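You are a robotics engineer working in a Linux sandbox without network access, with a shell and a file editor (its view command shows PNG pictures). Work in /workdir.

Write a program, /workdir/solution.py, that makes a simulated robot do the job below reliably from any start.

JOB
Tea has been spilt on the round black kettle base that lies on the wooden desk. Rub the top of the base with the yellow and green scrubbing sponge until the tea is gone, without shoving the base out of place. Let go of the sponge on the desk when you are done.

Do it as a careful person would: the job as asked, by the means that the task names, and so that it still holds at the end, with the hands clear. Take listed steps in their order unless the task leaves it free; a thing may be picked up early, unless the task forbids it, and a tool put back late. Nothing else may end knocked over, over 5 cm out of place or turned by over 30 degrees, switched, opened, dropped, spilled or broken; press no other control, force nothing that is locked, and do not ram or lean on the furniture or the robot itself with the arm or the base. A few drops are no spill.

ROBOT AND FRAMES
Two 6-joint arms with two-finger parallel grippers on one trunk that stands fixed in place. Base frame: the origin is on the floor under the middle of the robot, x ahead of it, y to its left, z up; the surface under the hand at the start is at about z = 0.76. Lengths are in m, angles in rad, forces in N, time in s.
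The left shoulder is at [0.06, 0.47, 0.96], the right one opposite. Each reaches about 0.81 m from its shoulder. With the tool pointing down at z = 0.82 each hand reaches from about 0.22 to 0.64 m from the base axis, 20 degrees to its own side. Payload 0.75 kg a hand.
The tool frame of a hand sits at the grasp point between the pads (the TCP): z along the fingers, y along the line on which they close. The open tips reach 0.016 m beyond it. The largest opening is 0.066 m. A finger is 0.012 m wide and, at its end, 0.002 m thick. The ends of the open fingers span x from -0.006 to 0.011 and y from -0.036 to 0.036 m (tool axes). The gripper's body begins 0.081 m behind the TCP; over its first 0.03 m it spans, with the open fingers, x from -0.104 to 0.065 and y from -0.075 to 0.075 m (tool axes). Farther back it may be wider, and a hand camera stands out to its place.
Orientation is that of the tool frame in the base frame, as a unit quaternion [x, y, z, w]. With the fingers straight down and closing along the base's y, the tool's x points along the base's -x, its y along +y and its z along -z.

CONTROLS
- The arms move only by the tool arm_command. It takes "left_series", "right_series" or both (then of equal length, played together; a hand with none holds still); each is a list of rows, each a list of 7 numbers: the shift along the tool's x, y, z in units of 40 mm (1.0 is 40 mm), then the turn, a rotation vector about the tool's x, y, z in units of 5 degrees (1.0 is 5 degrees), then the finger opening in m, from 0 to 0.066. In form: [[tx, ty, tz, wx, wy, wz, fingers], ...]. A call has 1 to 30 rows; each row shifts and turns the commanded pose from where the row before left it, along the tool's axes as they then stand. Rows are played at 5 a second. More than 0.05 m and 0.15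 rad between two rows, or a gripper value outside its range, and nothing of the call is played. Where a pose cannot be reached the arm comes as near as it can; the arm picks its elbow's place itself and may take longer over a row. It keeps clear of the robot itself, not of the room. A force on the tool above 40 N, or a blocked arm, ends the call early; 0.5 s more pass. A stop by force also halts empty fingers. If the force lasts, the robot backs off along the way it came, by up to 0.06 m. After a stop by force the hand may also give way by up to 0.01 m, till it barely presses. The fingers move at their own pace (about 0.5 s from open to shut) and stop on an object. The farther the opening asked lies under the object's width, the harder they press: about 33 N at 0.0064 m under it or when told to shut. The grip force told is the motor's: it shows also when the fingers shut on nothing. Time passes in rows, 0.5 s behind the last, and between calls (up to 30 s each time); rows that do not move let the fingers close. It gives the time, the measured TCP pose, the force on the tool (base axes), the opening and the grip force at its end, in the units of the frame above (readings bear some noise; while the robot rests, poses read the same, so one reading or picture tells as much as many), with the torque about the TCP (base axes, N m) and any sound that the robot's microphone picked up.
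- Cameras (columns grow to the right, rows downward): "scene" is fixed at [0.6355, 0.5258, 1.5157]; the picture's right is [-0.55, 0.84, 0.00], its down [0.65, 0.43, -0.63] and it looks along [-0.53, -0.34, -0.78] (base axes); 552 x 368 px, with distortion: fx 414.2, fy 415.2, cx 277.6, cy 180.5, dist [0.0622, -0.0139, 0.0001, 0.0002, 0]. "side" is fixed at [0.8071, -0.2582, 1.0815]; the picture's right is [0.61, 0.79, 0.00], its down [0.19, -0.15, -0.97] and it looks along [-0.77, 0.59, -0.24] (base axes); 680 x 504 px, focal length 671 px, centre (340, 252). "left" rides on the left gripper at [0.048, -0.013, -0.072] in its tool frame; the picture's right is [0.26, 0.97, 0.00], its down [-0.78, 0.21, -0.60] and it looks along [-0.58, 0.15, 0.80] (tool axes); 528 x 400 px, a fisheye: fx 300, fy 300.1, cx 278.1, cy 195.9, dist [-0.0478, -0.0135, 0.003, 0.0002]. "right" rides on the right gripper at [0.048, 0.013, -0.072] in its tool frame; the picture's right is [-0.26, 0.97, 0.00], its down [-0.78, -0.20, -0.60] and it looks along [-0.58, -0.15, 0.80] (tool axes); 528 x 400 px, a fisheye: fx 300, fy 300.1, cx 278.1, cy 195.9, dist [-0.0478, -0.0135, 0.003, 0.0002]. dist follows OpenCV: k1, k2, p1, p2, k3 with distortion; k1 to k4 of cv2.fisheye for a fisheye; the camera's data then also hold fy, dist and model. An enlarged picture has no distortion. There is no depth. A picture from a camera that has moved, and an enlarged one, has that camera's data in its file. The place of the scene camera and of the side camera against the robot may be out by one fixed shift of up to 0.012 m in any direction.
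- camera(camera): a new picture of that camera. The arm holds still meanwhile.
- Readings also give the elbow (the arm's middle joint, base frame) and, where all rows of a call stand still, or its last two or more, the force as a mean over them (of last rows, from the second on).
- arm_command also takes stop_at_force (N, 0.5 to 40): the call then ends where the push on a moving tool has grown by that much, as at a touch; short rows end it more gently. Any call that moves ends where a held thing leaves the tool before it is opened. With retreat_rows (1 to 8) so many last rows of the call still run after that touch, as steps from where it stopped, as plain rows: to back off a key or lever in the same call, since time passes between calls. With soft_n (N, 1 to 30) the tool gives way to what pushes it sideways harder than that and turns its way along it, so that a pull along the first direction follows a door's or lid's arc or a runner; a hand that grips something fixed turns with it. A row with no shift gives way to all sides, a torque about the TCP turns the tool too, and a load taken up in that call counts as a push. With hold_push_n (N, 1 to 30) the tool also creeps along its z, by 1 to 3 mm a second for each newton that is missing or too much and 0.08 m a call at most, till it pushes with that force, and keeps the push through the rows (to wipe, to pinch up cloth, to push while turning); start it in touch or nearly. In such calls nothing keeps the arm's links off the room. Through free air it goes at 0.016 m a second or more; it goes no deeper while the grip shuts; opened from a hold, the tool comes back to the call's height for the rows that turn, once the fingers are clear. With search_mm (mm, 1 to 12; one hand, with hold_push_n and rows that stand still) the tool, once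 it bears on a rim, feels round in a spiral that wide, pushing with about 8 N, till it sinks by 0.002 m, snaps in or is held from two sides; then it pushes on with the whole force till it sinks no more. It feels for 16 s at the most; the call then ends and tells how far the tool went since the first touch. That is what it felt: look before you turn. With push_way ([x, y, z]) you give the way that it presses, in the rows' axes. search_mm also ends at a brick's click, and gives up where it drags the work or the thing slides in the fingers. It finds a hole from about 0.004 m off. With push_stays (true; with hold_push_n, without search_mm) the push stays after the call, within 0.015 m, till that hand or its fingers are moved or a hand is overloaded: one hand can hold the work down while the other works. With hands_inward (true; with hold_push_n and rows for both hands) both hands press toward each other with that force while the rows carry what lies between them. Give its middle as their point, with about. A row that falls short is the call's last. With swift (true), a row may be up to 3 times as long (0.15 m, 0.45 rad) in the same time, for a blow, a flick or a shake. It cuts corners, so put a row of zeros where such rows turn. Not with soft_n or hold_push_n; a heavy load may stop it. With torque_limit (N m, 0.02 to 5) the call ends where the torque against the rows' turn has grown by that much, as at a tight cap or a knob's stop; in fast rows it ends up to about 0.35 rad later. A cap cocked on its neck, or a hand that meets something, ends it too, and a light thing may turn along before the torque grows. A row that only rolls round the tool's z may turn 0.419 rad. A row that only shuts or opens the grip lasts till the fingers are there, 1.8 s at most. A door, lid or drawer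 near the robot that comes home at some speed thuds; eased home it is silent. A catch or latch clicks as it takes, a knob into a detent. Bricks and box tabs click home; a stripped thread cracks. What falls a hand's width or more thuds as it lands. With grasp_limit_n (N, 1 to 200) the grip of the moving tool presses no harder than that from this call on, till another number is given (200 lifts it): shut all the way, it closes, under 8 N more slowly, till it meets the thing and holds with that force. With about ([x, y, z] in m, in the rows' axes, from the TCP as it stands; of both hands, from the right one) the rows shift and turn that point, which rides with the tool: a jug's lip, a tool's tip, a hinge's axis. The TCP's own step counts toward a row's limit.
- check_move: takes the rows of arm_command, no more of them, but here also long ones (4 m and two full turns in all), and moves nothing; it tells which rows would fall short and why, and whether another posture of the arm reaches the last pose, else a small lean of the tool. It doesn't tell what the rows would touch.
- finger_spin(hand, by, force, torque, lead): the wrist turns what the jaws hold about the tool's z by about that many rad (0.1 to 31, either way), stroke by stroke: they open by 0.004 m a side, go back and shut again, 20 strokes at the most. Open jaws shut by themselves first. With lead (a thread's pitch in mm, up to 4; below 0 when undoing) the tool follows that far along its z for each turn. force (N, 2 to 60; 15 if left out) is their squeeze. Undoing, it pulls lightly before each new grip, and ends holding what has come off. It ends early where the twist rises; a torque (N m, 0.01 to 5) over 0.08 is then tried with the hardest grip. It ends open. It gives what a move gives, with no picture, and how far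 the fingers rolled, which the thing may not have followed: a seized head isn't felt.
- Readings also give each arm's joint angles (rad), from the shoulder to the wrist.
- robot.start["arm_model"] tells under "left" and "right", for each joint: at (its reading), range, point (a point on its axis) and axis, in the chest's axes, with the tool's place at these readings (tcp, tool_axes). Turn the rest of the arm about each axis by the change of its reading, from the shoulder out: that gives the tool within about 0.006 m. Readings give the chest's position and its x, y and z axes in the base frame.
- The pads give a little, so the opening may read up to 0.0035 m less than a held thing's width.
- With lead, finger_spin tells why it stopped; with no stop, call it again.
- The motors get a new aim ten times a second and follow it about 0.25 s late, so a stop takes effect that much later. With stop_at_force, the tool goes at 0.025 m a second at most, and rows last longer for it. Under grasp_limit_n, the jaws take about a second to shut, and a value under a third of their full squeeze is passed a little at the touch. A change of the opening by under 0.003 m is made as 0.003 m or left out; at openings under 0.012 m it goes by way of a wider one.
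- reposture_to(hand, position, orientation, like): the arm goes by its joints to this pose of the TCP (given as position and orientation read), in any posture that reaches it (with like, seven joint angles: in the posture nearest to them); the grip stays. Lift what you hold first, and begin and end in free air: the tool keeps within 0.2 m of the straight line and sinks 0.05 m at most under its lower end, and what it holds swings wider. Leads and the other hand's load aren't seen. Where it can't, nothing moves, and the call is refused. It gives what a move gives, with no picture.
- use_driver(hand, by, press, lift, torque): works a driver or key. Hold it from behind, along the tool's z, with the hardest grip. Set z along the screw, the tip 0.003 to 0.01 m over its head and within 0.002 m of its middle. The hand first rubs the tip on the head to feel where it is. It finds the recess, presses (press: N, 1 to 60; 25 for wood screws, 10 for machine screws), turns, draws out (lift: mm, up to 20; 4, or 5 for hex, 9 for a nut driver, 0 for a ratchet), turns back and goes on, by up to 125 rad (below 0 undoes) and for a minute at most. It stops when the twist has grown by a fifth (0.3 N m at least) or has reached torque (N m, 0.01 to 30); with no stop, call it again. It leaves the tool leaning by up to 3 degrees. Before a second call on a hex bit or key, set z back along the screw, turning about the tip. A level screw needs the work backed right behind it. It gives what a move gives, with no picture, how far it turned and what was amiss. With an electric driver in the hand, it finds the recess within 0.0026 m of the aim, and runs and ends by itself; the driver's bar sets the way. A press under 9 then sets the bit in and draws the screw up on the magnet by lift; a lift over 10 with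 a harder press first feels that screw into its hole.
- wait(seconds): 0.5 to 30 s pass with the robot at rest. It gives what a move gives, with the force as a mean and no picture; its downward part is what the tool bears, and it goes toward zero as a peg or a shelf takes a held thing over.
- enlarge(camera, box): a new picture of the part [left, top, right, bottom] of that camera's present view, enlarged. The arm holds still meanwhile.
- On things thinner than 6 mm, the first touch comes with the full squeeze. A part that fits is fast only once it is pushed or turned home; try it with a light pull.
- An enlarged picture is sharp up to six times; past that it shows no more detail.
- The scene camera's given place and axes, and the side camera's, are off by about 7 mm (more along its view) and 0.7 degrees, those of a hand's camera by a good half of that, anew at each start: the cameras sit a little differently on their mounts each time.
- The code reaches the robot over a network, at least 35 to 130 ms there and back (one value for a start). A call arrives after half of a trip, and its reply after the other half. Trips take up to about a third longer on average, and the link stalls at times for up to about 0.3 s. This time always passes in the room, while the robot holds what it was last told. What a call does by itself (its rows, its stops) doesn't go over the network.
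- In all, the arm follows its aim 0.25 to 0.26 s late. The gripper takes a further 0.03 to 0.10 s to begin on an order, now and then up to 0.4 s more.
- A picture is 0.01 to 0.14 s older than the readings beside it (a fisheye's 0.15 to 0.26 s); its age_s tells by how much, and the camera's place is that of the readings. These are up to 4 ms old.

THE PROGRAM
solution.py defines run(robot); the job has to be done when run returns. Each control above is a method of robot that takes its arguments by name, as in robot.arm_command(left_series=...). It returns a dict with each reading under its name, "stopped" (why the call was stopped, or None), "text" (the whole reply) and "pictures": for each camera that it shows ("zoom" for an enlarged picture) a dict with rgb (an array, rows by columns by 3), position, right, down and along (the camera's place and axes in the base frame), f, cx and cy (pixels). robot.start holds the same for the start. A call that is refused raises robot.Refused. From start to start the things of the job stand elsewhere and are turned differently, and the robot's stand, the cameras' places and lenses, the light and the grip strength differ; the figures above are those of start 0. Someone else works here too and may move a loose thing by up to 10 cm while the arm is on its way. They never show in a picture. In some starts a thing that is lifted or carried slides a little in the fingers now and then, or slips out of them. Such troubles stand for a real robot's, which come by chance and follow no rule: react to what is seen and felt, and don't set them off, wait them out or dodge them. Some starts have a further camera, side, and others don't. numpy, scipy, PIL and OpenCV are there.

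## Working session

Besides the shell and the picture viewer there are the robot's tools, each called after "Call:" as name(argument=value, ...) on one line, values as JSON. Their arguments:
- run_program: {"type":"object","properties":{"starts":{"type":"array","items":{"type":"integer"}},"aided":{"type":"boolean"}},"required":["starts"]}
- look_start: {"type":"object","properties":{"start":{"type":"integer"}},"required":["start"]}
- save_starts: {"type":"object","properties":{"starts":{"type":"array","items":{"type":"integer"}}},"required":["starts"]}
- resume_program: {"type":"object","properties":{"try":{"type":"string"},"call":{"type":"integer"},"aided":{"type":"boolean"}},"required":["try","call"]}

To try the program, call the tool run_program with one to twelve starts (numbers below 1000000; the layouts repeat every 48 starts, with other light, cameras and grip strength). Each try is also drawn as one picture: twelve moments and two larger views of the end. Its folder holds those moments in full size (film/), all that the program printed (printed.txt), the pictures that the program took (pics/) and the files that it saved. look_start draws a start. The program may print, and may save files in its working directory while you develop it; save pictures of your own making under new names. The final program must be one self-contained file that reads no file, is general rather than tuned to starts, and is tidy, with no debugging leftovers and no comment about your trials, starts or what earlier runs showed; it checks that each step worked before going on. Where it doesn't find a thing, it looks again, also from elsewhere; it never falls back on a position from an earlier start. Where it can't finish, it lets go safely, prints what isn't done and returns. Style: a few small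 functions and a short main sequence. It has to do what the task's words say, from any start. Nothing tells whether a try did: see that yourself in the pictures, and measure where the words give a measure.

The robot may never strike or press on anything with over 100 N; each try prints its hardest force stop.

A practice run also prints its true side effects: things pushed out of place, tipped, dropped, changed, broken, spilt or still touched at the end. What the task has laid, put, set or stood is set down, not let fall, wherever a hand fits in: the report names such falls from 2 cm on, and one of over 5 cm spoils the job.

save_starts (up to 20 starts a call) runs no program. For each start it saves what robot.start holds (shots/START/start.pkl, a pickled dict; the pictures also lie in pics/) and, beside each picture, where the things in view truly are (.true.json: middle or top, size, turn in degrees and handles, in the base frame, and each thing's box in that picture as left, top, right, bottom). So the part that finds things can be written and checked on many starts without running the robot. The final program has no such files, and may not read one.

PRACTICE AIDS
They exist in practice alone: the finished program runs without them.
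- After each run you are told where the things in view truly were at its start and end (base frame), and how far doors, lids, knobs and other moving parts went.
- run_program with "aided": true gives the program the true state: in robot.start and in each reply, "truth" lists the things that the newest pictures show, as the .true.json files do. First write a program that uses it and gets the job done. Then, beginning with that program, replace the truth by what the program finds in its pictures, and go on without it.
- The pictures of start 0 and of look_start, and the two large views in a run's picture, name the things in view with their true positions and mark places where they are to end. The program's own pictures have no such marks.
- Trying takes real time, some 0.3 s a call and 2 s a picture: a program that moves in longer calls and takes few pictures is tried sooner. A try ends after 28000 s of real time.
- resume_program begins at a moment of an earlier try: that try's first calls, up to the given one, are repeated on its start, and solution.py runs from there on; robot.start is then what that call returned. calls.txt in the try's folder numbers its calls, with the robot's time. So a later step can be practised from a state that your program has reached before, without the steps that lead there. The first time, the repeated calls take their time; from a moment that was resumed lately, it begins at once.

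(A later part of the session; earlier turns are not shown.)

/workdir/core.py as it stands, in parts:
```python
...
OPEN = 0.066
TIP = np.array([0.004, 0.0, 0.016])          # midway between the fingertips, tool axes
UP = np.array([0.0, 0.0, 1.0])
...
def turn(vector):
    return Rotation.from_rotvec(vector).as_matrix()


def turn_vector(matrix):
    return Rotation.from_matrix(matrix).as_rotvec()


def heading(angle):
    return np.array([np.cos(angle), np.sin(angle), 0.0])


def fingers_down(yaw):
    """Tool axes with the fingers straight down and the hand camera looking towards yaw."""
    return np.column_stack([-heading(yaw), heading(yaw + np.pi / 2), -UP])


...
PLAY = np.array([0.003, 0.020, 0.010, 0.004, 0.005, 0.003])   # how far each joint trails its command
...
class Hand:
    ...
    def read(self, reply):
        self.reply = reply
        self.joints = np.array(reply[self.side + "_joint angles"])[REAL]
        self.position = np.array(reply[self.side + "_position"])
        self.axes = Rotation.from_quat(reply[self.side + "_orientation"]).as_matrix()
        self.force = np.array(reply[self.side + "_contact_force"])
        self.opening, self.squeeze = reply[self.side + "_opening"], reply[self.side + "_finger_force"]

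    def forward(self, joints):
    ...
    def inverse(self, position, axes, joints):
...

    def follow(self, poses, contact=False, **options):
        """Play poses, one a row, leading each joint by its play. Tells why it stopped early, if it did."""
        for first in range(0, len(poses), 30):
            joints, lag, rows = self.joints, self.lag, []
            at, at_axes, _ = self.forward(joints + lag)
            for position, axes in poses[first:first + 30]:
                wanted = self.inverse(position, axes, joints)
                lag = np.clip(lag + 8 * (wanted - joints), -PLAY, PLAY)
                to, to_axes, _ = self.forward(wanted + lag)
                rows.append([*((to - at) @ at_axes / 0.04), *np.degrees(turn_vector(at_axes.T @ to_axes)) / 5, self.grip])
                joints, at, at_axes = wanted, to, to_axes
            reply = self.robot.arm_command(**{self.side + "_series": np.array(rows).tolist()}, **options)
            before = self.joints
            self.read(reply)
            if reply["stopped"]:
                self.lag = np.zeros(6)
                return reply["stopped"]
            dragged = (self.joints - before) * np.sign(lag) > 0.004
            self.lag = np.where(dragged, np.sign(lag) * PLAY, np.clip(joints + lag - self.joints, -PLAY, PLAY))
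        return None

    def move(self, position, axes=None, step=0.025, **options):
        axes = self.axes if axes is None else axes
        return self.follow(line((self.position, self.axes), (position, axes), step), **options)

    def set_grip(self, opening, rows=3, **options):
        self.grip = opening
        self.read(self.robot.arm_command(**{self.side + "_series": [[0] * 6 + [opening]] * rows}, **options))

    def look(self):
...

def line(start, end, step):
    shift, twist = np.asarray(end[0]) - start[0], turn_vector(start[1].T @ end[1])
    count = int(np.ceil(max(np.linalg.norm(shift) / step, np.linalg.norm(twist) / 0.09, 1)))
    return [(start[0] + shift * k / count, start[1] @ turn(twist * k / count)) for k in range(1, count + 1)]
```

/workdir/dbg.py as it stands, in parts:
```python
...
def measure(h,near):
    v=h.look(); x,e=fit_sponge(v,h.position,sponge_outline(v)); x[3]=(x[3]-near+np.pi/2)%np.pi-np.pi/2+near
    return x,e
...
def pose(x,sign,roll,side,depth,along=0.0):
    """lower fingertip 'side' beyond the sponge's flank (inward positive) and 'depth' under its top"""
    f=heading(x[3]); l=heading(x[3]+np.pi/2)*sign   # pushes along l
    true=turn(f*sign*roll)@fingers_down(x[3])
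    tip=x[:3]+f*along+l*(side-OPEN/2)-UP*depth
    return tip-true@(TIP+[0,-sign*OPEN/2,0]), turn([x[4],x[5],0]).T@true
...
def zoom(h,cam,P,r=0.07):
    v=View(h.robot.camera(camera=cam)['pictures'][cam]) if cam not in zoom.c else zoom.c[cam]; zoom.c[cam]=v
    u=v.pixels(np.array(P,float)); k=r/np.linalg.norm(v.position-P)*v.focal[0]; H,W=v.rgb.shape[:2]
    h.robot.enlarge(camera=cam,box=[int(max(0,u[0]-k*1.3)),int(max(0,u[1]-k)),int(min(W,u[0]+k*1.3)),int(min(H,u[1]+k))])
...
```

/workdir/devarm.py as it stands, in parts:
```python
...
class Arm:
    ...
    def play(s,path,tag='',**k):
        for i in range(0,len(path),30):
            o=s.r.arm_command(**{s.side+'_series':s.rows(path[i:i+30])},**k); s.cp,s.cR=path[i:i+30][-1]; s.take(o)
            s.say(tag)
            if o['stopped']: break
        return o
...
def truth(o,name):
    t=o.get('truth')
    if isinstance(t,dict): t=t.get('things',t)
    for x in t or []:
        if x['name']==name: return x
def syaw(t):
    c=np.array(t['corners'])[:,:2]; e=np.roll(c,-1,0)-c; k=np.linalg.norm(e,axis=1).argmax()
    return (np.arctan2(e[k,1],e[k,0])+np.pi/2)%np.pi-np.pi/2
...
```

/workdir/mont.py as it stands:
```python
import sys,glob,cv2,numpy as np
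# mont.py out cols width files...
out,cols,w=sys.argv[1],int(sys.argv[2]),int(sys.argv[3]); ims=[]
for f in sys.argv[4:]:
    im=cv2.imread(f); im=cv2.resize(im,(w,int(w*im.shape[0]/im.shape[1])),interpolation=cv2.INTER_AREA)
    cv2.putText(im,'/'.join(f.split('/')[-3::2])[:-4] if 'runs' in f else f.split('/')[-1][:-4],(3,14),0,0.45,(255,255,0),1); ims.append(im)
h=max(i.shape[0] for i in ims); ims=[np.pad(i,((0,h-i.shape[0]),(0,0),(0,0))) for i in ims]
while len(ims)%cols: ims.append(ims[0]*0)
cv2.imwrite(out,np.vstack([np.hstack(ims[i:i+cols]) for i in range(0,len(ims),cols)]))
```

View /workdir/my/a.png

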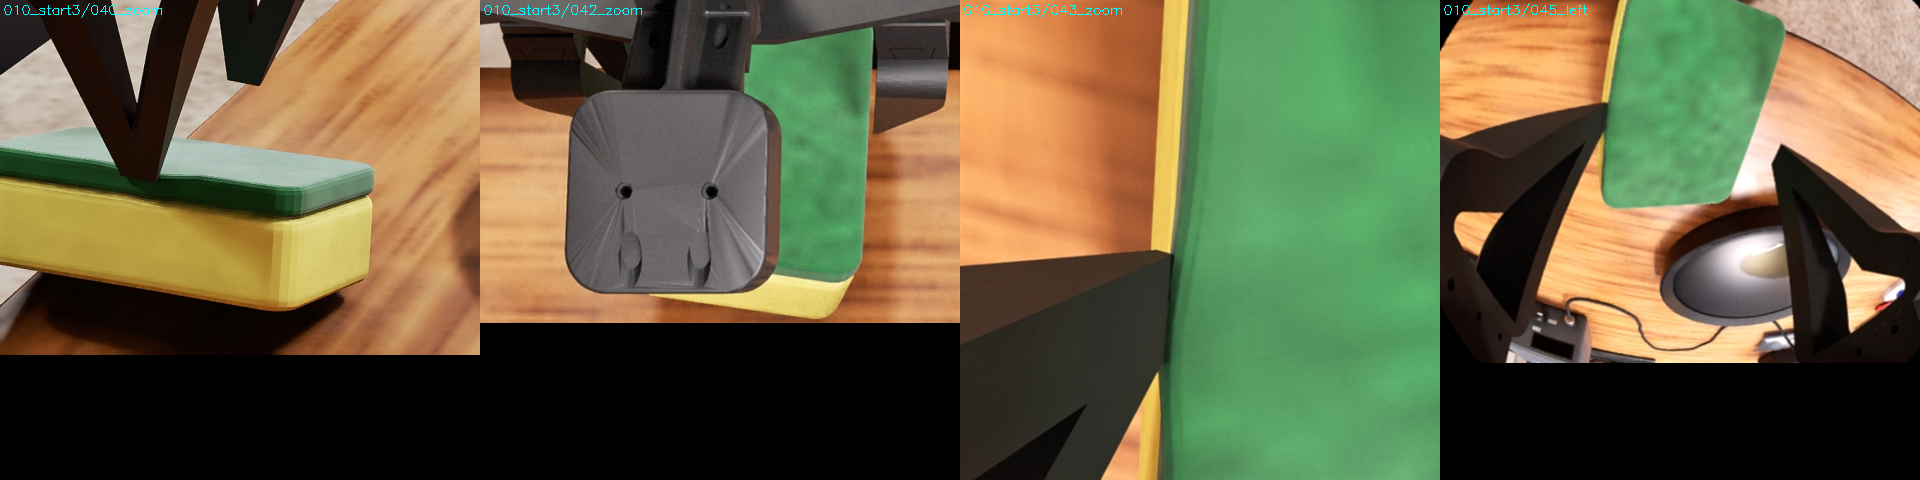

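```bash
cd /workdir; cat >> dbg.py <<'E'
def tq(h,name='sponge'):
    t=truth(h.reply,name); return t and ((np.array(t['centre'])*1000).round().astype(int).tolist(),round(t.get('top_z',0)*1000))
def enter3(a,x,y,sign=1,depth=0.020,along=0.0,roll=0.21):
    for i in range(3):
        p,R=pose(x,sign,roll,-0.005,-0.012,along)
        if i and np.linalg.norm(a.position-p)<0.004: break
        a.move(p,R,step=0.02); x,e=measure(a,y)
    P=lambda *k: pose(x,sign,*k,along)
    s=line((a.position,a.axes),P(roll,-0.005,0.006),0.006)+[P(roll,-0.005,0.006)]+line(P(roll,-0.005,0.006),P(roll,0.004,0.006),0.004)+[P(roll*(1-k/5),0.004+0.001*k,0.006) for k in range(1,6)]+line(P(0,0.009,0.006),P(0,0.011,depth),0.005)
    a.follow(s)
    return *s[-1],x
E
cat > solution.py <<'E'
import sys; sys.path.insert(0,'/workdir')
from dbg import *
def run(robot):
    b=Hand(robot,'right'); b.move([0.28,-0.36,1.05])
    a=Hand(robot,'left')
    sp=truth(robot.start,'sponge'); c=np.array(sp['centre']); y=syaw(sp); c0=c
    rng=np.random.default_rng(1)
    for n in range(15):
        a.move(c*[1,1,0]+[0,0,0.86]-0.01*heading(y),fingers_down(y))
        x,e=measure(a,y)
        if e>0.6: print('bad',e,tq(a)); a.move(a.position+UP*0.06); a.look(); print(tq(a)); return
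        along=rng.uniform(-0.008,0.008)
        p,R,x=enter3(a,x,y,sign=(-1)**n,along=along); t0=tq(a)
        a.set_grip(0.035); a.move(p+UP*0.02,R); t1=tq(a)
        p[:2]=c0[:2]+[0.005,0]; a.move(p,R,step=0.008); a.set_grip(OPEN); op=a.opening; t2=tq(a)
        f=heading(x[3]); l=heading(x[3]+np.pi/2); m=n%3
        if m==0: a.move(p+UP*0.036,R,step=0.005)
        if m==1: a.move(p-f*0.06,R,step=0.008); a.move(p-f*0.06+UP*0.036,R,step=0.012)
        if m==2: a.move(p+UP*0.036,R,step=0.036)
        t3=tq(a); print(n,m,round(along,4),op,t0,t1,t2,t3)
        if t3[1]>793:
            a.follow([(a.position+f*0.02*k,R) for k in (1,-1,1,-1,0)]); print('   shake',tq(a))
        c=np.array(tq(a)[0])/1000
E
```

```text
(no output)
```

Call:
run_program(starts=[3], aided=true)

```text
start 3: the program crashed; ended at 85 s after 62 calls; force stops 0; side effects: sponge is still touched; picture: runs/011_start3/film.png
truly, at the start (base frame, m): sponge middle [0.29, 0.03, 0.776]; gooseneck holder middle [0.493, 0.389, 0.801], turned -90.0 degrees; soldering iron middle [0.591, 0.463, 0.869], turned -6.0 degrees; kettle base middle [0.44, 0.12, 0.771], turned -90.0 degrees; usb stick middle [0.534, 0.449, 0.764], turned 110.0 degrees; parts bag middle [0.635, 0.29, 0.77], turned -75.0 degrees; iron cord middle [0.604, 0.127, 0.795]; small measuring cup middle [0.625, 0.415, 0.785], turned -90.0 degrees; needle-nose pliers middle [0.456, 0.498, 0.765], turned -140.0 degrees; cordless drill trigger middle [0.74, 0.357, 0.935], slid to -0.0 (shut 0.0, open 0.008); screwdriver middle [0.667, 0.506, 1.055], turned -90.0 degrees; cordless drill middle [0.74, 0.334, 0.885], turned 180.0 degrees; soldering station power switch middle [0.61, -0.154, 0.819], turned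 to -12.0 degrees (shut -12.0, open 12.0); drill chuck middle [0.74, 0.427, 0.982], turned to -0.0 degrees (shut 0.0, open 360.0); soldering station heat dial middle [0.606, -0.116, 0.788], turned to 0.0 degrees (shut 0.0, open 180.0); solder reel middle [0.562, -0.21, 0.796], turned -90.0 degrees
truly, at the end (base frame, m): sponge middle [0.278, 0.07, 0.778]; kettle base middle [0.44, 0.12, 0.771], turned -90.0 degrees; iron cord middle [0.604, 0.127, 0.795]; soldering station heat dial middle [0.606, -0.116, 0.788], turned to 0.0 degrees (shut 0.0, open 180.0); flux brush middle [0.515, -0.51, 0.769], turned -90.0 degrees; lithium cell middle [0.548, -0.431, 0.769], turned -85.0 degrees; gooseneck holder middle [0.493, 0.389, 0.801], turned -90.0 degrees; driver board middle [0.555, -0.31, 0.764], turned -82.0 degrees; soldering station power switch middle [0.61, -0.154, 0.819], turned to -12.0 degrees (shut -12.0, open 12.0); test cradle clamp middle [0.6, -0.543, 0.847], turned to 105.0 degrees (shut 0.0, open 105.0); parts bag middle [0.635, 0.29, 0.77], turned -75.0 degrees; lithium cell middle [0.61, -0.441, 0.769], turned -85.0 degrees; soldering station middle [0.673, -0.11, 0.805], turned -90.0 degrees
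truly, parts that move: cordless drill trigger slides from 0 (shut) to 8 (open) mm: -0 at the start, -0 to -0 on the way, -0 at the end; soldering station power switch turns from -12 (shut) to 12 (open) degrees: -12 at the start, -12 to -12 on the way, -12 at the end; drill chuck turns from 0 (shut) to 360 (open) degrees: -0 at the start, -0 to -0 on the way, -0 at the end; soldering station heat dial turns from 0 (shut) to 180 (open) degrees: 0 at the start, 0 to 0 on the way, 0 at the end; test cradle clamp turns from 0 (shut) to 105 (open) degrees: 105 at the start, 105 to 105 on the way, 105 at the end
0 0 0.0002 0.066 ([290, 39, 776], 792) ([293, 34, 799], 818) ([290, 28, 776], 792) ([290, 30, 776], 792)
1 1 0.0072 0.066 ([289, 22, 776], 792) ([287, 19, 800], 818) ([277, 35, 776], 792) ([262, 29, 785], 810)
   shake ([261, 29, 786], 812)
2 2 -0.0057 0.0655 ([262, 15, 776], 792) ([262, 12, 803], 820) ([289, 29, 776], 792) ([296, 29, 796], 815)
   shake ([292, 28, 795], 812)
3 0 0.0072 0.0655 ([293, 30, 776], 792) ([290, 34, 798], 815) ([281, 32, 776], 792) ([285, 35, 785], 809)
   shake ([285, 35, 783], 807)
Traceback (most recent call last):
  File "solution.py", line 14, in run
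    a.set_grip(0.035); a.move(p+UP*0.02,R); t1=tq(a)
                       ~~~~~~^^^^^^^^^^^^^
  File "/workdir/core.py", line 211, in move
    return self.follow(line((self.position, self.axes), (position, axes), step), **options)
           ~~~~~~~~~~~^^^^^^^^^^^^^^^^^^^^^^^^^^^^^^^^^^^^^^^^^^^^^^^^^^^^^^^^^^^^^^^^^^^^^
  File "/workdir/core.py", line 199, in follow
    reply = self.robot.arm_command(**{self.side + "_series": np.array(rows).tolist()}, **options)
Refused: row 1 steps farther than a row can; nothing moved
```

```bash
cd /workdir; python3 - <<'E'
s=open('core.py').read()
a=s.index("    def follow(self"); b=s.index("    def move(self")
s=s[:a]+'''    def follow(self, poses, **options):
        """Play poses, one a row, leading each joint by its play. Tells why it stopped early, if it did."""
        poses = list(poses)
        while poses:
            before, joints, lag, rows = self.joints, self.joints, self.lag, []
            aim = self.forward(joints + lag)[:2]
            while poses and len(rows) < 27:
                wanted = self.inverse(*poses.pop(0), joints)
                joints, lag = wanted, np.clip(lag + 8 * (wanted - joints), -PLAY, PLAY)
                for to in line(aim, self.forward(joints + lag)[:2], 0.045, 0.14):
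                    shift, twist = (to[0] - aim[0]) @ aim[1], turn_vector(aim[1].T @ to[1])
                    rows.append([*(shift / 0.04).tolist(), *(np.degrees(twist) / 5).tolist(), self.grip])
                    aim = to
            self.read(self.robot.arm_command(**{self.side + "_series": rows[:30]}, **options))
            if self.reply["stopped"]:
                self.lag = np.zeros(6)
                return self.reply["stopped"]
            dragged = (self.joints - before) * np.sign(lag) > 0.004
            self.lag = np.where(dragged, np.sign(lag) * PLAY, np.clip(joints + lag - self.joints, -PLAY, PLAY))
        return None

'''+s[b:]
s=s.replace("def line(start, end, step):","def line(start, end, step, angle=0.09):").replace("np.linalg.norm(twist) / 0.09","np.linalg.norm(twist) / angle")
open('core.py','w').write(s)
E
cat >> dbg.py <<'E'
def resume(robot,side='left',grip=OPEN):
    if side not in robot.start['pictures']: robot.start['pictures'].update(robot.camera(camera=side)['pictures'])
    a=Hand(robot,side); a.grip=grip; return a
def tc(h):
    t=truth(h.reply,'sponge'); return (np.array(t['centre'])*1000).round().astype(int).tolist(),round(t['top_z']*1000),(np.array(t['corners'])*1000).round().astype(int).tolist()
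E
cat > solution.py <<'E'
import sys; sys.path.insert(0,'/workdir')
from dbg import *
def run(robot):
    a=resume(robot); a.lag[1]=0.02; p,R=a.position,a.axes
    print(a.position,tc(a))
    for k in range(1,12):
        a.move(p+UP*0.003*k,R); print((a.position*1000).round(1),a.opening,tc(a))
        if k in(5,7): robot.enlarge(camera='side',box=[255,355,345,425])
    p=a.position
    for name,w in (('pitch+',[0,.5,0]),('pitch-',[0,-.5,0]),('back',[0,0,0]),('yaw+',[0,0,.6]),('yaw-',[0,0,-.6]),('back',[0,0,0])):
        Q=R@turn(w); a.move(p+R@TIP-Q@TIP,Q); print(name,tc(a))
E
```

```text
(no output)
```

Call:
resume_program(try="009_start3", call=28, aided=true)

```text
start 3: the program ran to its end; ended at 49 s after 19 calls; force stops 0; side effects: none; picture: runs/012_start3/film.png
truly, at the start (base frame, m): sponge middle [0.29, 0.03, 0.776]; gooseneck holder middle [0.493, 0.389, 0.801], turned -90.0 degrees; soldering iron middle [0.591, 0.463, 0.869], turned -6.0 degrees; kettle base middle [0.44, 0.12, 0.771], turned -90.0 degrees; usb stick middle [0.534, 0.449, 0.764], turned 110.0 degrees; parts bag middle [0.635, 0.29, 0.77], turned -75.0 degrees; iron cord middle [0.604, 0.127, 0.795]; small measuring cup middle [0.625, 0.415, 0.785], turned -90.0 degrees; needle-nose pliers middle [0.456, 0.498, 0.765], turned -140.0 degrees; cordless drill trigger middle [0.74, 0.357, 0.935], slid to -0.0 (shut 0.0, open 0.008); screwdriver middle [0.667, 0.506, 1.055], turned -90.0 degrees; cordless drill middle [0.74, 0.334, 0.885], turned 180.0 degrees; soldering station power switch middle [0.61, -0.154, 0.819], turned to -12.0 degrees (shut -12.0, open 12.0); drill chuck middle [0.74, 0.427, 0.982], turned to -0.0 degrees (shut 0.0, open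 360.0); soldering station heat dial middle [0.606, -0.116, 0.788], turned to 0.0 degrees (shut 0.0, open 180.0); solder reel middle [0.562, -0.21, 0.796], turned -90.0 degrees
truly, at the end (base frame, m): sponge middle [0.288, 0.021, 0.776]; kettle base middle [0.44, 0.12, 0.771], turned -90.0 degrees; iron cord middle [0.604, 0.127, 0.795]; soldering station heat dial middle [0.606, -0.116, 0.788], turned to 0.0 degrees (shut 0.0, open 180.0); flux brush middle [0.515, -0.51, 0.769], turned -90.0 degrees; lithium cell middle [0.548, -0.431, 0.769], turned -85.0 degrees; driver board middle [0.555, -0.31, 0.764], turned -82.0 degrees; soldering station middle [0.673, -0.11, 0.805], turned -90.0 degrees; test cradle clamp middle [0.6, -0.543, 0.847], turned to 105.0 degrees (shut 0.0, open 105.0); parts bag middle [0.635, 0.29, 0.77], turned -75.0 degrees; gooseneck holder middle [0.493, 0.389, 0.801], turned -90.0 degrees; lithium cell middle [0.61, -0.441, 0.769], turned -85.0 degrees
truly, parts that move: cordless drill trigger slides from 0 (shut) to 8 (open) mm: -0 at the start, -0 to -0 on the way, -0 at the end; soldering station power switch turns from -12 (shut) to 12 (open) degrees: -12 at the start, -12 to -12 on the way, -12 at the end; drill chuck turns from 0 (shut) to 360 (open) degrees: -0 at the start, -0 to -0 on the way, -0 at the end; soldering station heat dial turns from 0 (shut) to 180 (open) degrees: 0 at the start, 0 to 0 on the way, 0 at the end; test cradle clamp turns from 0 (shut) to 105 (open) degrees: 105 at the start, 105 to 105 on the way, 105 at the end
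[0.2904 0.0216 0.7884] ([288, 21, 776], 792, [[333, -9, 763], [334, 50, 763], [244, 51, 789], [243, -9, 763]])
[289.4  24.3 788.7] 0.0657 ([288, 23, 776], 792, [[332, -8, 763], [333, 52, 777], [244, 54, 789], [242, -5, 763]])
[291.3  21.1 792.6] 0.0655 ([289, 20, 777], 794, [[335, 49, 766], [245, 53, 766], [243, -8, 789], [332, -12, 789]])
[290.6  20.  798.5] 0.0655 ([289, 19, 776], 792, [[335, 48, 763], [245, 50, 777], [243, -10, 789], [333, -12, 789]])
[289.9  20.9 801.8] 0.0655 ([289, 19, 776], 792, [[335, 48, 789], [245, 51, 789], [243, -9, 763], [332, -12, 763]])
[290.2  20.9 804.8] 0.0655 ([289, 19, 776], 792, [[335, 48, 789], [245, 51, 777], [243, -9, 789], [333, -12, 763]])
[289.5  22.  805.8] 0.0655 ([288, 21, 776], 792, [[335, 48, 763], [245, 53, 789], [242, -7, 763], [331, -12, 763]])
[291.3  21.2 811.8] 0.0655 ([288, 20, 776], 792, [[335, 48, 789], [245, 53, 789], [242, -7, 789], [332, -12, 763]])
[291.4  21.  813.5] 0.0655 ([288, 20, 776], 792, [[335, 48, 789], [245, 53, 789], [242, -7, 789], [332, -12, 763]])
[289.3  23.3 814.7] 0.0655 ([288, 20, 776], 792, [[335, 48, 789], [245, 53, 777], [242, -7, 789], [332, -12, 789]])
[290.6  19.8 819.5] 0.0655 ([288, 20, 776], 792, [[335, 48, 789], [245, 53, 789], [242, -7, 789], [332, -12, 789]])
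[290.8  24.8 821.1] 0.0655 ([288, 20, 776], 792, [[335, 48, 789], [245, 53, 789], [242, -7, 789], [332, -12, 789]])
pitch+ ([288, 20, 776], 792, [[335, 48, 789], [245, 53, 789], [242, -7, 789], [332, -12, 789]])
pitch- ([288, 21, 776], 792, [[335, 48, 763], [245, 53, 789], [242, -7, 763], [331, -12, 789]])
back ([288, 21, 776], 792, [[335, 48, 763], [245, 53, 789], [242, -7, 763], [331, -12, 789]])
yaw+ ([288, 21, 776], 792, [[335, 48, 763], [245, 53, 789], [242, -7, 763], [331, -12, 789]])
yaw- ([288, 21, 776], 792, [[335, 48, 763], [245, 53, 789], [242, -7, 763], [331, -12, 789]])
back ([288, 21, 776], 792, [[335, 48, 763], [245, 53, 789], [242, -7, 763], [331, -12, 789]])
```

```bash
cd /workdir; cat > solution.py <<'E'
import sys; sys.path.insert(0,'/workdir')
from dbg import *
def run(robot):
    a=resume(robot); a.lag[1]=-0.02; p,R=a.position,a.axes
    print(a.position,tq(a))
    def t(name,w,d=(0,0,0)):
        Q=R@turn(w); k=TIP+[0,-0.033,0]; a.move(p+R@k-Q@k+d,Q); print(name,(a.position*1000).round(),tq(a)); 
        return tq(a)[1]<=793
    for name,w,d in (('pitch+',[0,.5,0],(0,0,0)),('pitch-',[0,-.5,0],(0,0,0)),('back',[0,0,0],(0,0,0)),('yaw+',[0,0,.6],(0,0,0)),('yaw-',[0,0,-.6],(0,0,0)),('back',[0,0,0],(0,0,0)),
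        ('roll-',[-.4,0,0],(0,0,0)),('roll+',[.4,0,0],(0,0,0)),('back',[0,0,0],(0,0,0)),('side',[0,0,0],(0,-0.02,0)),('up',[0,0,0],(0,0,0.015)),('up',[0,0,0],(0,0,0.03)),('up',[0,0,0],(0,0,0.05))):
        if t(name,w,d): break
    a.look()
E
```

```text
(no output)
```

Call:
resume_program(try="009_start3", call=33, aided=true)

```text
start 3: the program ran to its end; ended at 35 s after 4 calls; force stops 0; side effects: none; picture: runs/013_start3/film.png
truly, at the start (base frame, m): sponge middle [0.29, 0.03, 0.776]; gooseneck holder middle [0.493, 0.389, 0.801], turned -90.0 degrees; soldering iron middle [0.591, 0.463, 0.869], turned -6.0 degrees; kettle base middle [0.44, 0.12, 0.771], turned -90.0 degrees; usb stick middle [0.534, 0.449, 0.764], turned 110.0 degrees; parts bag middle [0.635, 0.29, 0.77], turned -75.0 degrees; iron cord middle [0.604, 0.127, 0.795]; small measuring cup middle [0.625, 0.415, 0.785], turned -90.0 degrees; needle-nose pliers middle [0.456, 0.498, 0.765], turned -140.0 degrees; cordless drill trigger middle [0.74, 0.357, 0.935], slid to -0.0 (shut 0.0, open 0.008); screwdriver middle [0.667, 0.506, 1.055], turned -90.0 degrees; cordless drill middle [0.74, 0.334, 0.885], turned 180.0 degrees; soldering station power switch middle [0.61, -0.154, 0.819], turned to -12.0 degrees (shut -12.0, open 12.0); drill chuck middle [0.74, 0.427, 0.982], turned to -0.0 degrees (shut 0.0, open 360.0); soldering station heat dial middle [0.606, -0.116, 0.788], turned to 0.0 degrees (shut 0.0, open 180.0); solder reel middle [0.562, -0.21, 0.796], turned -90.0 degrees
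truly, at the end (base frame, m): sponge middle [0.29, 0.007, 0.776]; kettle base middle [0.44, 0.12, 0.771], turned -90.0 degrees; iron cord middle [0.604, 0.127, 0.795]; soldering station heat dial middle [0.606, -0.116, 0.788], turned to 0.0 degrees (shut 0.0, open 180.0); solder reel middle [0.562, -0.21, 0.796], turned -90.0 degrees; flux brush middle [0.515, -0.51, 0.769], turned -90.0 degrees; lithium cell middle [0.548, -0.431, 0.769], turned -85.0 degrees; driver board middle [0.555, -0.31, 0.764], turned -82.0 degrees; soldering station middle [0.673, -0.11, 0.805], turned -90.0 degrees; test cradle clamp middle [0.6, -0.543, 0.847], turned to 105.0 degrees (shut 0.0, open 105.0); lithium cell middle [0.61, -0.441, 0.769], turned -85.0 degrees; parts bag middle [0.635, 0.29, 0.77], turned -75.0 degrees; gooseneck holder middle [0.493, 0.389, 0.801], turned -90.0 degrees
truly, parts that move: cordless drill trigger slides from 0 (shut) to 8 (open) mm: -0 at the start, -0 to -0 on the way, -0 at the end; soldering station power switch turns from -12 (shut) to 12 (open) degrees: -12 at the start, -12 to -12 on the way, -12 at the end; drill chuck turns from 0 (shut) to 360 (open) degrees: -0 at the start, -0 to -0 on the way, -0 at the end; soldering station heat dial turns from 0 (shut) to 180 (open) degrees: 0 at the start, 0 to 0 on the way, 0 at the end; test cradle clamp turns from 0 (shut) to 105 (open) degrees: 105 at the start, 105 to 105 on the way, 105 at the end
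[0.2917 0.0189 0.8259] ([286, 13, 787], 813)
pitch+ [299.  17. 826.] ([280, 12, 789], 818)
pitch- [285.  18. 828.] ([290, 7, 776], 792)
```

```bash
cd /workdir; cat >> dbg.py <<'E'
def tb(h):
    t=truth(h.reply,'kettle base'); return t and ((np.array(t['centre'])*1000).round().astype(int).tolist(),t['yaw'],t['tilt'])
def st(h,tag=''): print(f'{tag:6s}',(h.position*1000).round(),h.force,h.squeeze,tq(h),tb(h),h.reply['stopped'] or '')
E
cat > solution.py <<'E'
import sys; sys.path.insert(0,'/workdir')
from dbg import *
def run(robot):
    a=resume(robot,grip=0.035); R=fingers_down(0); a.look()
    c=np.array([0.444,0.12,0.84]); a.move(c,R); st(a); a.look()
    for z in (0.815,0.808,0.804,0.800,0.796):
        c[2]=z; a.move(c,R,step=0.006); st(a,z)
    a.look(); zoom(a,'side',[0.44,0.12,0.79],0.08)
    for n in range(2):
        a.move(c+[-0.022,0,0],R,step=0.008); st(a,'near')
        if n==0: zoom(a,'side',[0.44,0.12,0.79],0.08)
        a.move(c+[0.005,0,0],R,step=0.008); st(a,'far')
    a.move(c+[0.0,0,0.06],R); a.move(c+[-0.13,0,0.09],R); a.look(); zoom(a,'side',[0.44,0.12,0.79],0.08); zoom(a,'scene',[0.42,0.12,0.78],0.06)
E
```

```text
(no output)
```

Call:
resume_program(try="009_start3", call=23, aided=true)

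```text
start 3: the program crashed; ended at 25 s after 4 calls; force stops 0; side effects: sponge is still touched; picture: runs/014_start3/film.png
truly, at the start (base frame, m): sponge middle [0.29, 0.03, 0.776]; gooseneck holder middle [0.493, 0.389, 0.801], turned -90.0 degrees; soldering iron middle [0.591, 0.463, 0.869], turned -6.0 degrees; kettle base middle [0.44, 0.12, 0.771], turned -90.0 degrees; usb stick middle [0.534, 0.449, 0.764], turned 110.0 degrees; parts bag middle [0.635, 0.29, 0.77], turned -75.0 degrees; iron cord middle [0.604, 0.127, 0.795]; small measuring cup middle [0.625, 0.415, 0.785], turned -90.0 degrees; needle-nose pliers middle [0.456, 0.498, 0.765], turned -140.0 degrees; cordless drill trigger middle [0.74, 0.357, 0.935], slid to -0.0 (shut 0.0, open 0.008); screwdriver middle [0.667, 0.506, 1.055], turned -90.0 degrees; cordless drill middle [0.74, 0.334, 0.885], turned 180.0 degrees; soldering station power switch middle [0.61, -0.154, 0.819], turned to -12.0 degrees (shut -12.0, open 12.0); drill chuck middle [0.74, 0.427, 0.982], turned to -0.0 degrees (shut 0.0, open 360.0); soldering station heat dial middle [0.606, -0.116, 0.788], turned to 0.0 degrees (shut 0.0, open 180.0); solder reel middle [0.562, -0.21, 0.796], turned -90.0 degrees
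truly, at the end (base frame, m): sponge middle [0.443, 0.122, 0.8]; kettle base middle [0.44, 0.12, 0.771], turned -90.0 degrees; iron cord middle [0.604, 0.127, 0.795]; parts bag middle [0.635, 0.29, 0.77], turned -75.0 degrees; gooseneck holder middle [0.493, 0.389, 0.801], turned -90.0 degrees; soldering station power switch middle [0.61, -0.154, 0.819], turned to -12.0 degrees (shut -12.0, open 12.0); soldering station middle [0.673, -0.11, 0.805], turned -90.0 degrees; usb stick middle [0.534, 0.449, 0.764], turned 110.0 degrees; small measuring cup middle [0.625, 0.415, 0.785], turned -90.0 degrees; soldering iron middle [0.591, 0.463, 0.869], turned -6.0 degrees; solder reel middle [0.562, -0.21, 0.796], turned -90.0 degrees; cordless drill middle [0.74, 0.334, 0.885], turned 180.0 degrees; needle-nose pliers middle [0.456, 0.498, 0.765], turned -140.0 degrees; flux brush middle [0.515, -0.51, 0.769], turned -90.0 degrees; lithium cell middle [0.548, -0.431, 0.769], turned -85.0 degrees; driver board middle [0.555, -0.31, 0.764], turned -82.0 degrees
truly, parts that move: cordless drill trigger slides from 0 (shut) to 8 (open) mm: -0 at the start, -0 to -0 on the way, -0 at the end; soldering station power switch turns from -12 (shut) to 12 (open) degrees: -12 at the start, -12 to -12 on the way, -12 at the end; drill chuck turns from 0 (shut) to 360 (open) degrees: -0 at the start, -0 to -0 on the way, -0 at the end; soldering station heat dial turns from 0 (shut) to 180 (open) degrees: 0 at the start, 0 to 0 on the way, 0 at the end
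       [444. 115. 850.] [-15.8  14.   -0.6] 8.6 ([442, 115, 836], 855) ([440, 120, 771], -90.0, 0) 
Traceback (most recent call last):
  File "solution.py", line 7, in run
    c[2]=z; a.move(c,R,step=0.006); st(a,z)
                                    ~~^^^^^
  File "/workdir/dbg.py", line 65, in st
    def st(h,tag=''): print(f'{tag:6s}',(h.position*1000).round(),h.force,h.squeeze,tq(h),tb(h),h.reply['stopped'] or '')
                              ^^^^^^^^
ValueError: Unknown format code 's' for object of type 'float'
```

```bash
cd /workdir; d=$(ls -d runs/* | tail -1); python3 mont.py my/a.png 4 480 $(ls $d/pics/*.png | grep -E 'left|zoom' | tail -7)
```

```text
(no output)
```

View /workdir/my/a.png

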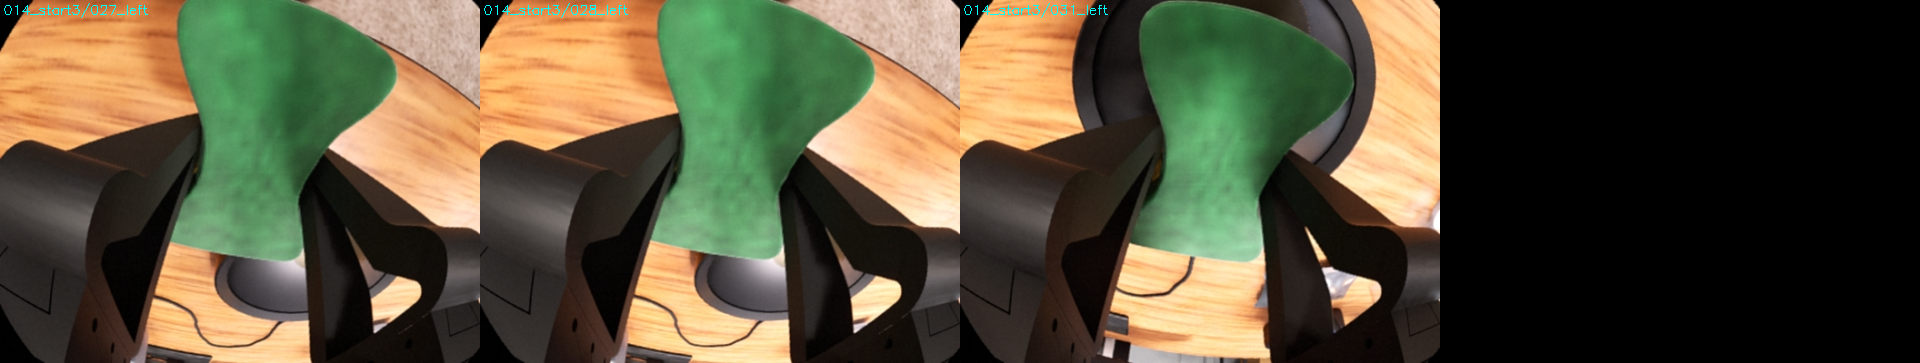

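```bash
cd /workdir; sed -i "s/{tag:6s}/{str(tag):6s}/" dbg.py; sed -i 's/grip=0.035); R=fingers_down(0); a.look()/grip=0.035); a.lag[1]=-0.02; R=fingers_down(0)/; s/st(a); a.look()/st(a)/' solution.py
```

```text
(no output)
```

Call:
resume_program(try="009_start3", call=23, aided=true)

```text
start 3: the program ran to its end; ended at 37 s after 20 calls; force stops 0; side effects: sponge is still touched; picture: runs/015_start3/film.png
truly, at the start (base frame, m): sponge middle [0.29, 0.03, 0.776]; gooseneck holder middle [0.493, 0.389, 0.801], turned -90.0 degrees; soldering iron middle [0.591, 0.463, 0.869], turned -6.0 degrees; kettle base middle [0.44, 0.12, 0.771], turned -90.0 degrees; usb stick middle [0.534, 0.449, 0.764], turned 110.0 degrees; parts bag middle [0.635, 0.29, 0.77], turned -75.0 degrees; iron cord middle [0.604, 0.127, 0.795]; small measuring cup middle [0.625, 0.415, 0.785], turned -90.0 degrees; needle-nose pliers middle [0.456, 0.498, 0.765], turned -140.0 degrees; cordless drill trigger middle [0.74, 0.357, 0.935], slid to -0.0 (shut 0.0, open 0.008); screwdriver middle [0.667, 0.506, 1.055], turned -90.0 degrees; cordless drill middle [0.74, 0.334, 0.885], turned 180.0 degrees; soldering station power switch middle [0.61, -0.154, 0.819], turned to -12.0 degrees (shut -12.0, open 12.0); drill chuck middle [0.74, 0.427, 0.982], turned to -0.0 degrees (shut 0.0, open 360.0); soldering station heat dial middle [0.606, -0.116, 0.788], turned to 0.0 degrees (shut 0.0, open 180.0); solder reel middle [0.562, -0.21, 0.796], turned -90.0 degrees
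truly, at the end (base frame, m): sponge middle [0.309, 0.12, 0.874]; kettle base middle [0.435, 0.119, 0.771], turned -90.0 degrees; iron cord middle [0.604, 0.127, 0.795]; gooseneck holder middle [0.493, 0.389, 0.801], turned -90.0 degrees; parts bag middle [0.635, 0.29, 0.77], turned -75.0 degrees; flux brush middle [0.515, -0.51, 0.769], turned -90.0 degrees; lithium cell middle [0.548, -0.431, 0.769], turned -85.0 degrees; driver board middle [0.555, -0.31, 0.764], turned -82.0 degrees; usb stick middle [0.534, 0.449, 0.764], turned 110.0 degrees; test cradle clamp middle [0.6, -0.543, 0.847], turned to 105.0 degrees (shut 0.0, open 105.0); solder reel middle [0.562, -0.21, 0.796], turned -90.0 degrees; needle-nose pliers middle [0.456, 0.498, 0.765], turned -140.0 degrees; soldering station middle [0.673, -0.11, 0.805], turned -90.0 degrees; lithium cell middle [0.61, -0.441, 0.769], turned -85.0 degrees; small measuring cup middle [0.625, 0.415, 0.785], turned -90.0 degrees
truly, parts that move: cordless drill trigger slides from 0 (shut) to 8 (open) mm: -0 at the start, -0 to -0 on the way, -0 at the end; soldering station power switch turns from -12 (shut) to 12 (open) degrees: -12 at the start, -12 to -12 on the way, -12 at the end; drill chuck turns from 0 (shut) to 360 (open) degrees: -0 at the start, -0 to -0 on the way, -0 at the end; soldering station heat dial turns from 0 (shut) to 180 (open) degrees: 0 at the start, 0 to 0 on the way, 0 at the end; test cradle clamp turns from 0 (shut) to 105 (open) degrees: 105 at the start, 105 to 105 on the way, 105 at the end
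       [444. 118. 841.] [-16.3  14.    0.8] 8.4 ([442, 117, 826], 845) ([440, 120, 771], -90.0, 0) 
0.815  [444. 122. 815.] [-2.2  1.2  5.1] 8.5 ([442, 122, 801], 819) ([440, 120, 771], -90.0, 0) 
0.808  [445. 120. 809.] [ 4.  -2.2  5.9] 8.0 ([442, 119, 795], 813) ([440, 120, 771], -90.0, 0) 
0.804  [445. 120. 805.] [ 3.8 -3.6  6.8] 8.8 ([442, 119, 793], 810) ([440, 120, 771], -90.0, 0) 
0.8    [445. 120. 802.] [-1.3  2.5  8.1] 9.6 ([442, 119, 792], 808) ([440, 120, 771], -90.0, 0) 
0.796  [444. 120. 800.] [ 3.5 -4.  11.4] 9.7 ([442, 119, 792], 809) ([440, 120, 771], -90.0, 0) 
near   [426. 120. 801.] [ 17.4 -13.3   0.8] 9.8 ([425, 120, 792], 809) ([426, 120, 771], -90.0, 0) 
far    [442. 112. 797.] [-18.7  13.   14.5] 11.5 ([438, 112, 791], 809) ([435, 115, 771], -90.0, 0) 
near   [430. 123. 800.] [ 16.8 -13.9   4.4] 9.9 ([429, 121, 792], 809) ([429, 121, 772], -90.0, 0) 
far    [442. 118. 797.] [-18.1  11.8  16.1] 11.6 ([437, 117, 791], 809) ([434, 119, 771], -90.0, 0)
```

```bash
cd /workdir; d=$(ls -d runs/* | tail -1); python3 mont.py my/a.png 3 560 $(ls $d/pics/*.png | grep -E 'left|zoom' | tail -6)
```

```text
(no output)
```

View /workdir/my/a.png

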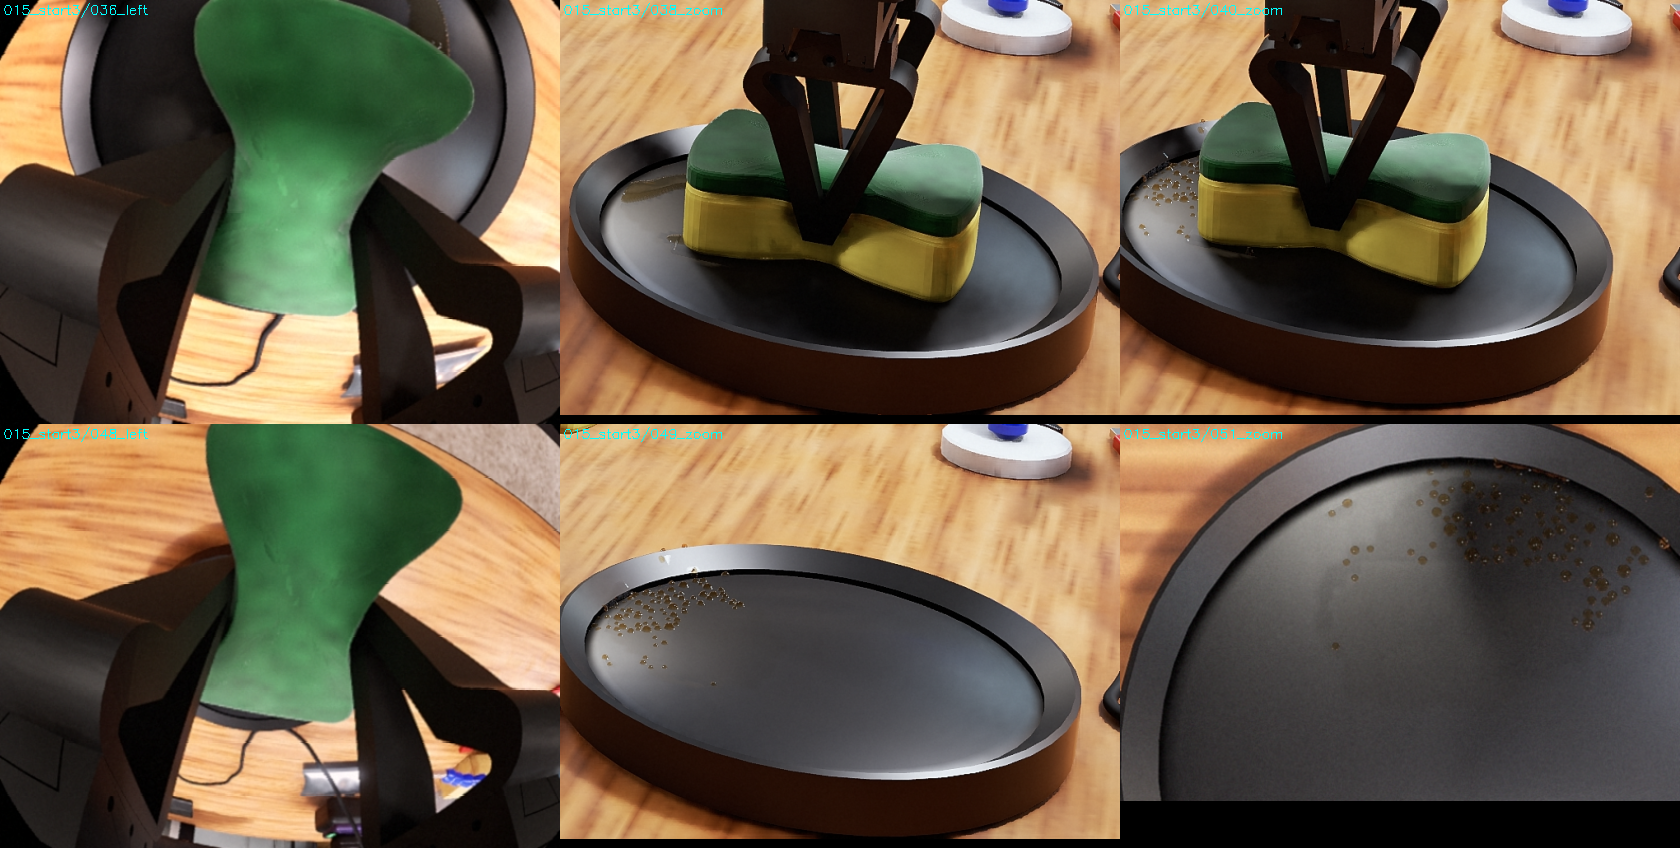

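```bash
cd /workdir; cat > solution.py <<'E'
import sys; sys.path.insert(0,'/workdir')
from dbg import *
def run(robot):
    a=resume(robot,grip=0.035); a.lag[1]=-0.02
    C=np.array([0.442,0.12,0.777]); pitch=0.26; END=np.array([0.004+0.046,0,0.031])
    def P(al,r,dz):
        R=fingers_down(al)@turn([0,-pitch,0]); return C-heading(al)*r+UP*dz-R@END,R
    print(P(0,0,0))
    a.move(P(0,0,0.03)[0],P(0,0,0)[1]); st(a); a.look()
    for dz in (0.006,0.003,0,-0.003,-0.006):
        a.move(*P(0,0,dz),step=0.006); st(a,dz); print('      ',tc(a)[2]); a.look()
    zoom(a,'side',[0.44,0.12,0.79],0.08)
    a.follow([P(0,r,-0.005) for r in np.arange(0.004,0.0641,0.004)]); st(a,'near'); zoom(a,'side',[0.44,0.12,0.79],0.08)
    a.follow([P(0,r,-0.005) for r in np.arange(0.06,0.0,-0.004)]); st(a,'back'); zoom(a,'side',[0.44,0.12,0.79],0.08)
    a.move(a.position+[0,0,0.05]); a.move(a.position+[-0.15,0,0.03]); zoom(a,'side',[0.44,0.12,0.79],0.08); zoom(a,'scene',[0.42,0.12,0.78],0.06)
E
```

```text
(no output)
```

Call:
resume_program(try="009_start3", call=23, aided=true)

```text
start 3: the program ran to its end; ended at 41 s after 23 calls; force stops 0; side effects: sponge is still touched; picture: runs/016_start3/film.png
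truly, at the start (base frame, m): sponge middle [0.29, 0.03, 0.776]; gooseneck holder middle [0.493, 0.389, 0.801], turned -90.0 degrees; soldering iron middle [0.591, 0.463, 0.869], turned -6.0 degrees; kettle base middle [0.44, 0.12, 0.771], turned -90.0 degrees; usb stick middle [0.534, 0.449, 0.764], turned 110.0 degrees; parts bag middle [0.635, 0.29, 0.77], turned -75.0 degrees; iron cord middle [0.604, 0.127, 0.795]; small measuring cup middle [0.625, 0.415, 0.785], turned -90.0 degrees; needle-nose pliers middle [0.456, 0.498, 0.765], turned -140.0 degrees; cordless drill trigger middle [0.74, 0.357, 0.935], slid to -0.0 (shut 0.0, open 0.008); screwdriver middle [0.667, 0.506, 1.055], turned -90.0 degrees; cordless drill middle [0.74, 0.334, 0.885], turned 180.0 degrees; soldering station power switch middle [0.61, -0.154, 0.819], turned to -12.0 degrees (shut -12.0, open 12.0); drill chuck middle [0.74, 0.427, 0.982], turned to -0.0 degrees (shut 0.0, open 360.0); soldering station heat dial middle [0.606, -0.116, 0.788], turned to 0.0 degrees (shut 0.0, open 180.0); solder reel middle [0.562, -0.21, 0.796], turned -90.0 degrees
truly, at the end (base frame, m): sponge middle [0.328, 0.119, 0.882]; kettle base middle [0.44, 0.12, 0.771], turned -90.0 degrees; iron cord middle [0.604, 0.127, 0.795]; gooseneck holder middle [0.493, 0.389, 0.801], turned -90.0 degrees; parts bag middle [0.635, 0.29, 0.77], turned -75.0 degrees; soldering station heat dial middle [0.606, -0.116, 0.788], turned to 0.0 degrees (shut 0.0, open 180.0); flux brush middle [0.515, -0.51, 0.769], turned -90.0 degrees; lithium cell middle [0.548, -0.431, 0.769], turned -85.0 degrees; soldering station power switch middle [0.61, -0.154, 0.819], turned to -12.0 degrees (shut -12.0, open 12.0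); driver board middle [0.555, -0.31, 0.764], turned -82.0 degrees; usb stick middle [0.534, 0.449, 0.764], turned 110.0 degrees; soldering iron middle [0.591, 0.463, 0.869], turned -6.0 degrees; test cradle clamp middle [0.6, -0.543, 0.847], turned to 105.0 degrees (shut 0.0, open 105.0); solder reel middle [0.562, -0.21, 0.796], turned -90.0 degrees; needle-nose pliers middle [0.456, 0.498, 0.765], turned -140.0 degrees; soldering station middle [0.673, -0.11, 0.805], turned -90.0 degrees
truly, parts that move: cordless drill trigger slides from 0 (shut) to 8 (open) mm: -0 at the start, -0 to -0 on the way, -0 at the end; soldering station power switch turns from -12 (shut) to 12 (open) degrees: -12 at the start, -12 to -12 on the way, -12 at the end; drill chuck turns from 0 (shut) to 360 (open) degrees: -0 at the start, -0 to -0 on the way, -0 at the end; soldering station heat dial turns from 0 (shut) to 180 (open) degrees: 0 at the start, 0 to 0 on the way, 0 at the end; test cradle clamp turns from 0 (shut) to 105 (open) degrees: 105 at the start, 105 to 105 on the way, 105 at the end
(array([0.4824, 0.12  , 0.8198]), array([[-0.9664,  0.    ,  0.2571],
       [ 0.    ,  1.    ,  0.    ],
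       [-0.2571,  0.    , -0.9664]]))
       [482. 117. 849.] [-14.2  12.6   2.7] 8.4 ([483, 116, 835], 861) ([440, 120, 771], -90.0, 0) 
0.006  [482. 122. 826.] [-2.5  1.4  3.5] 8.6 ([484, 121, 813], 838) ([440, 120, 771], -90.0, 0) 
       [[527, 89, 811], [527, 153, 811], [439, 151, 815], [439, 91, 814]]
0.003  [482. 120. 823.] [-3.5  5.   3.7] 8.6 ([483, 119, 809], 835) ([440, 120, 771], -90.0, 0) 
       [[526, 87, 808], [527, 150, 807], [439, 148, 811], [438, 89, 811]]
0      [482. 120. 820.] [ 2.7 -2.1  5.1] 8.5 ([483, 118, 806], 832) ([440, 120, 771], -90.0, 0) 
       [[526, 87, 805], [527, 151, 804], [439, 148, 808], [438, 88, 808]]
-0.003 [482. 119. 817.] [ 3.1 -4.3  6. ] 8.5 ([483, 118, 804], 829) ([440, 120, 771], -90.0, 0) 
       [[526, 86, 802], [527, 150, 801], [439, 148, 806], [438, 88, 806]]
-0.006 [482. 121. 815.] [ 3.2 -3.7  6.3] 8.2 ([484, 119, 802], 827) ([440, 120, 771], -90.0, 0) 
       [[527, 88, 800], [527, 152, 799], [439, 148, 805], [439, 89, 805]]
near   [421. 120. 817.] [ 13.3 -12.6  -3.8] 8.6 ([423, 119, 803], 830) ([440, 120, 771], -90.0, 0) 
back   [476. 119. 814.] [-15.1  13.4   1.7] 8.3 ([477, 117, 801], 825) ([440, 120, 771], -90.0, 0)
```

```bash
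cd /workdir; d=$(ls -d runs/* | tail -1); python3 mont.py my/a.png 4 480 $(ls $d/pics/*left.png | tail -6 | sed -n '2p;4p;6p') $(ls $d/pics/*zoom.png | tail -5)
```

```text
(no output)
```

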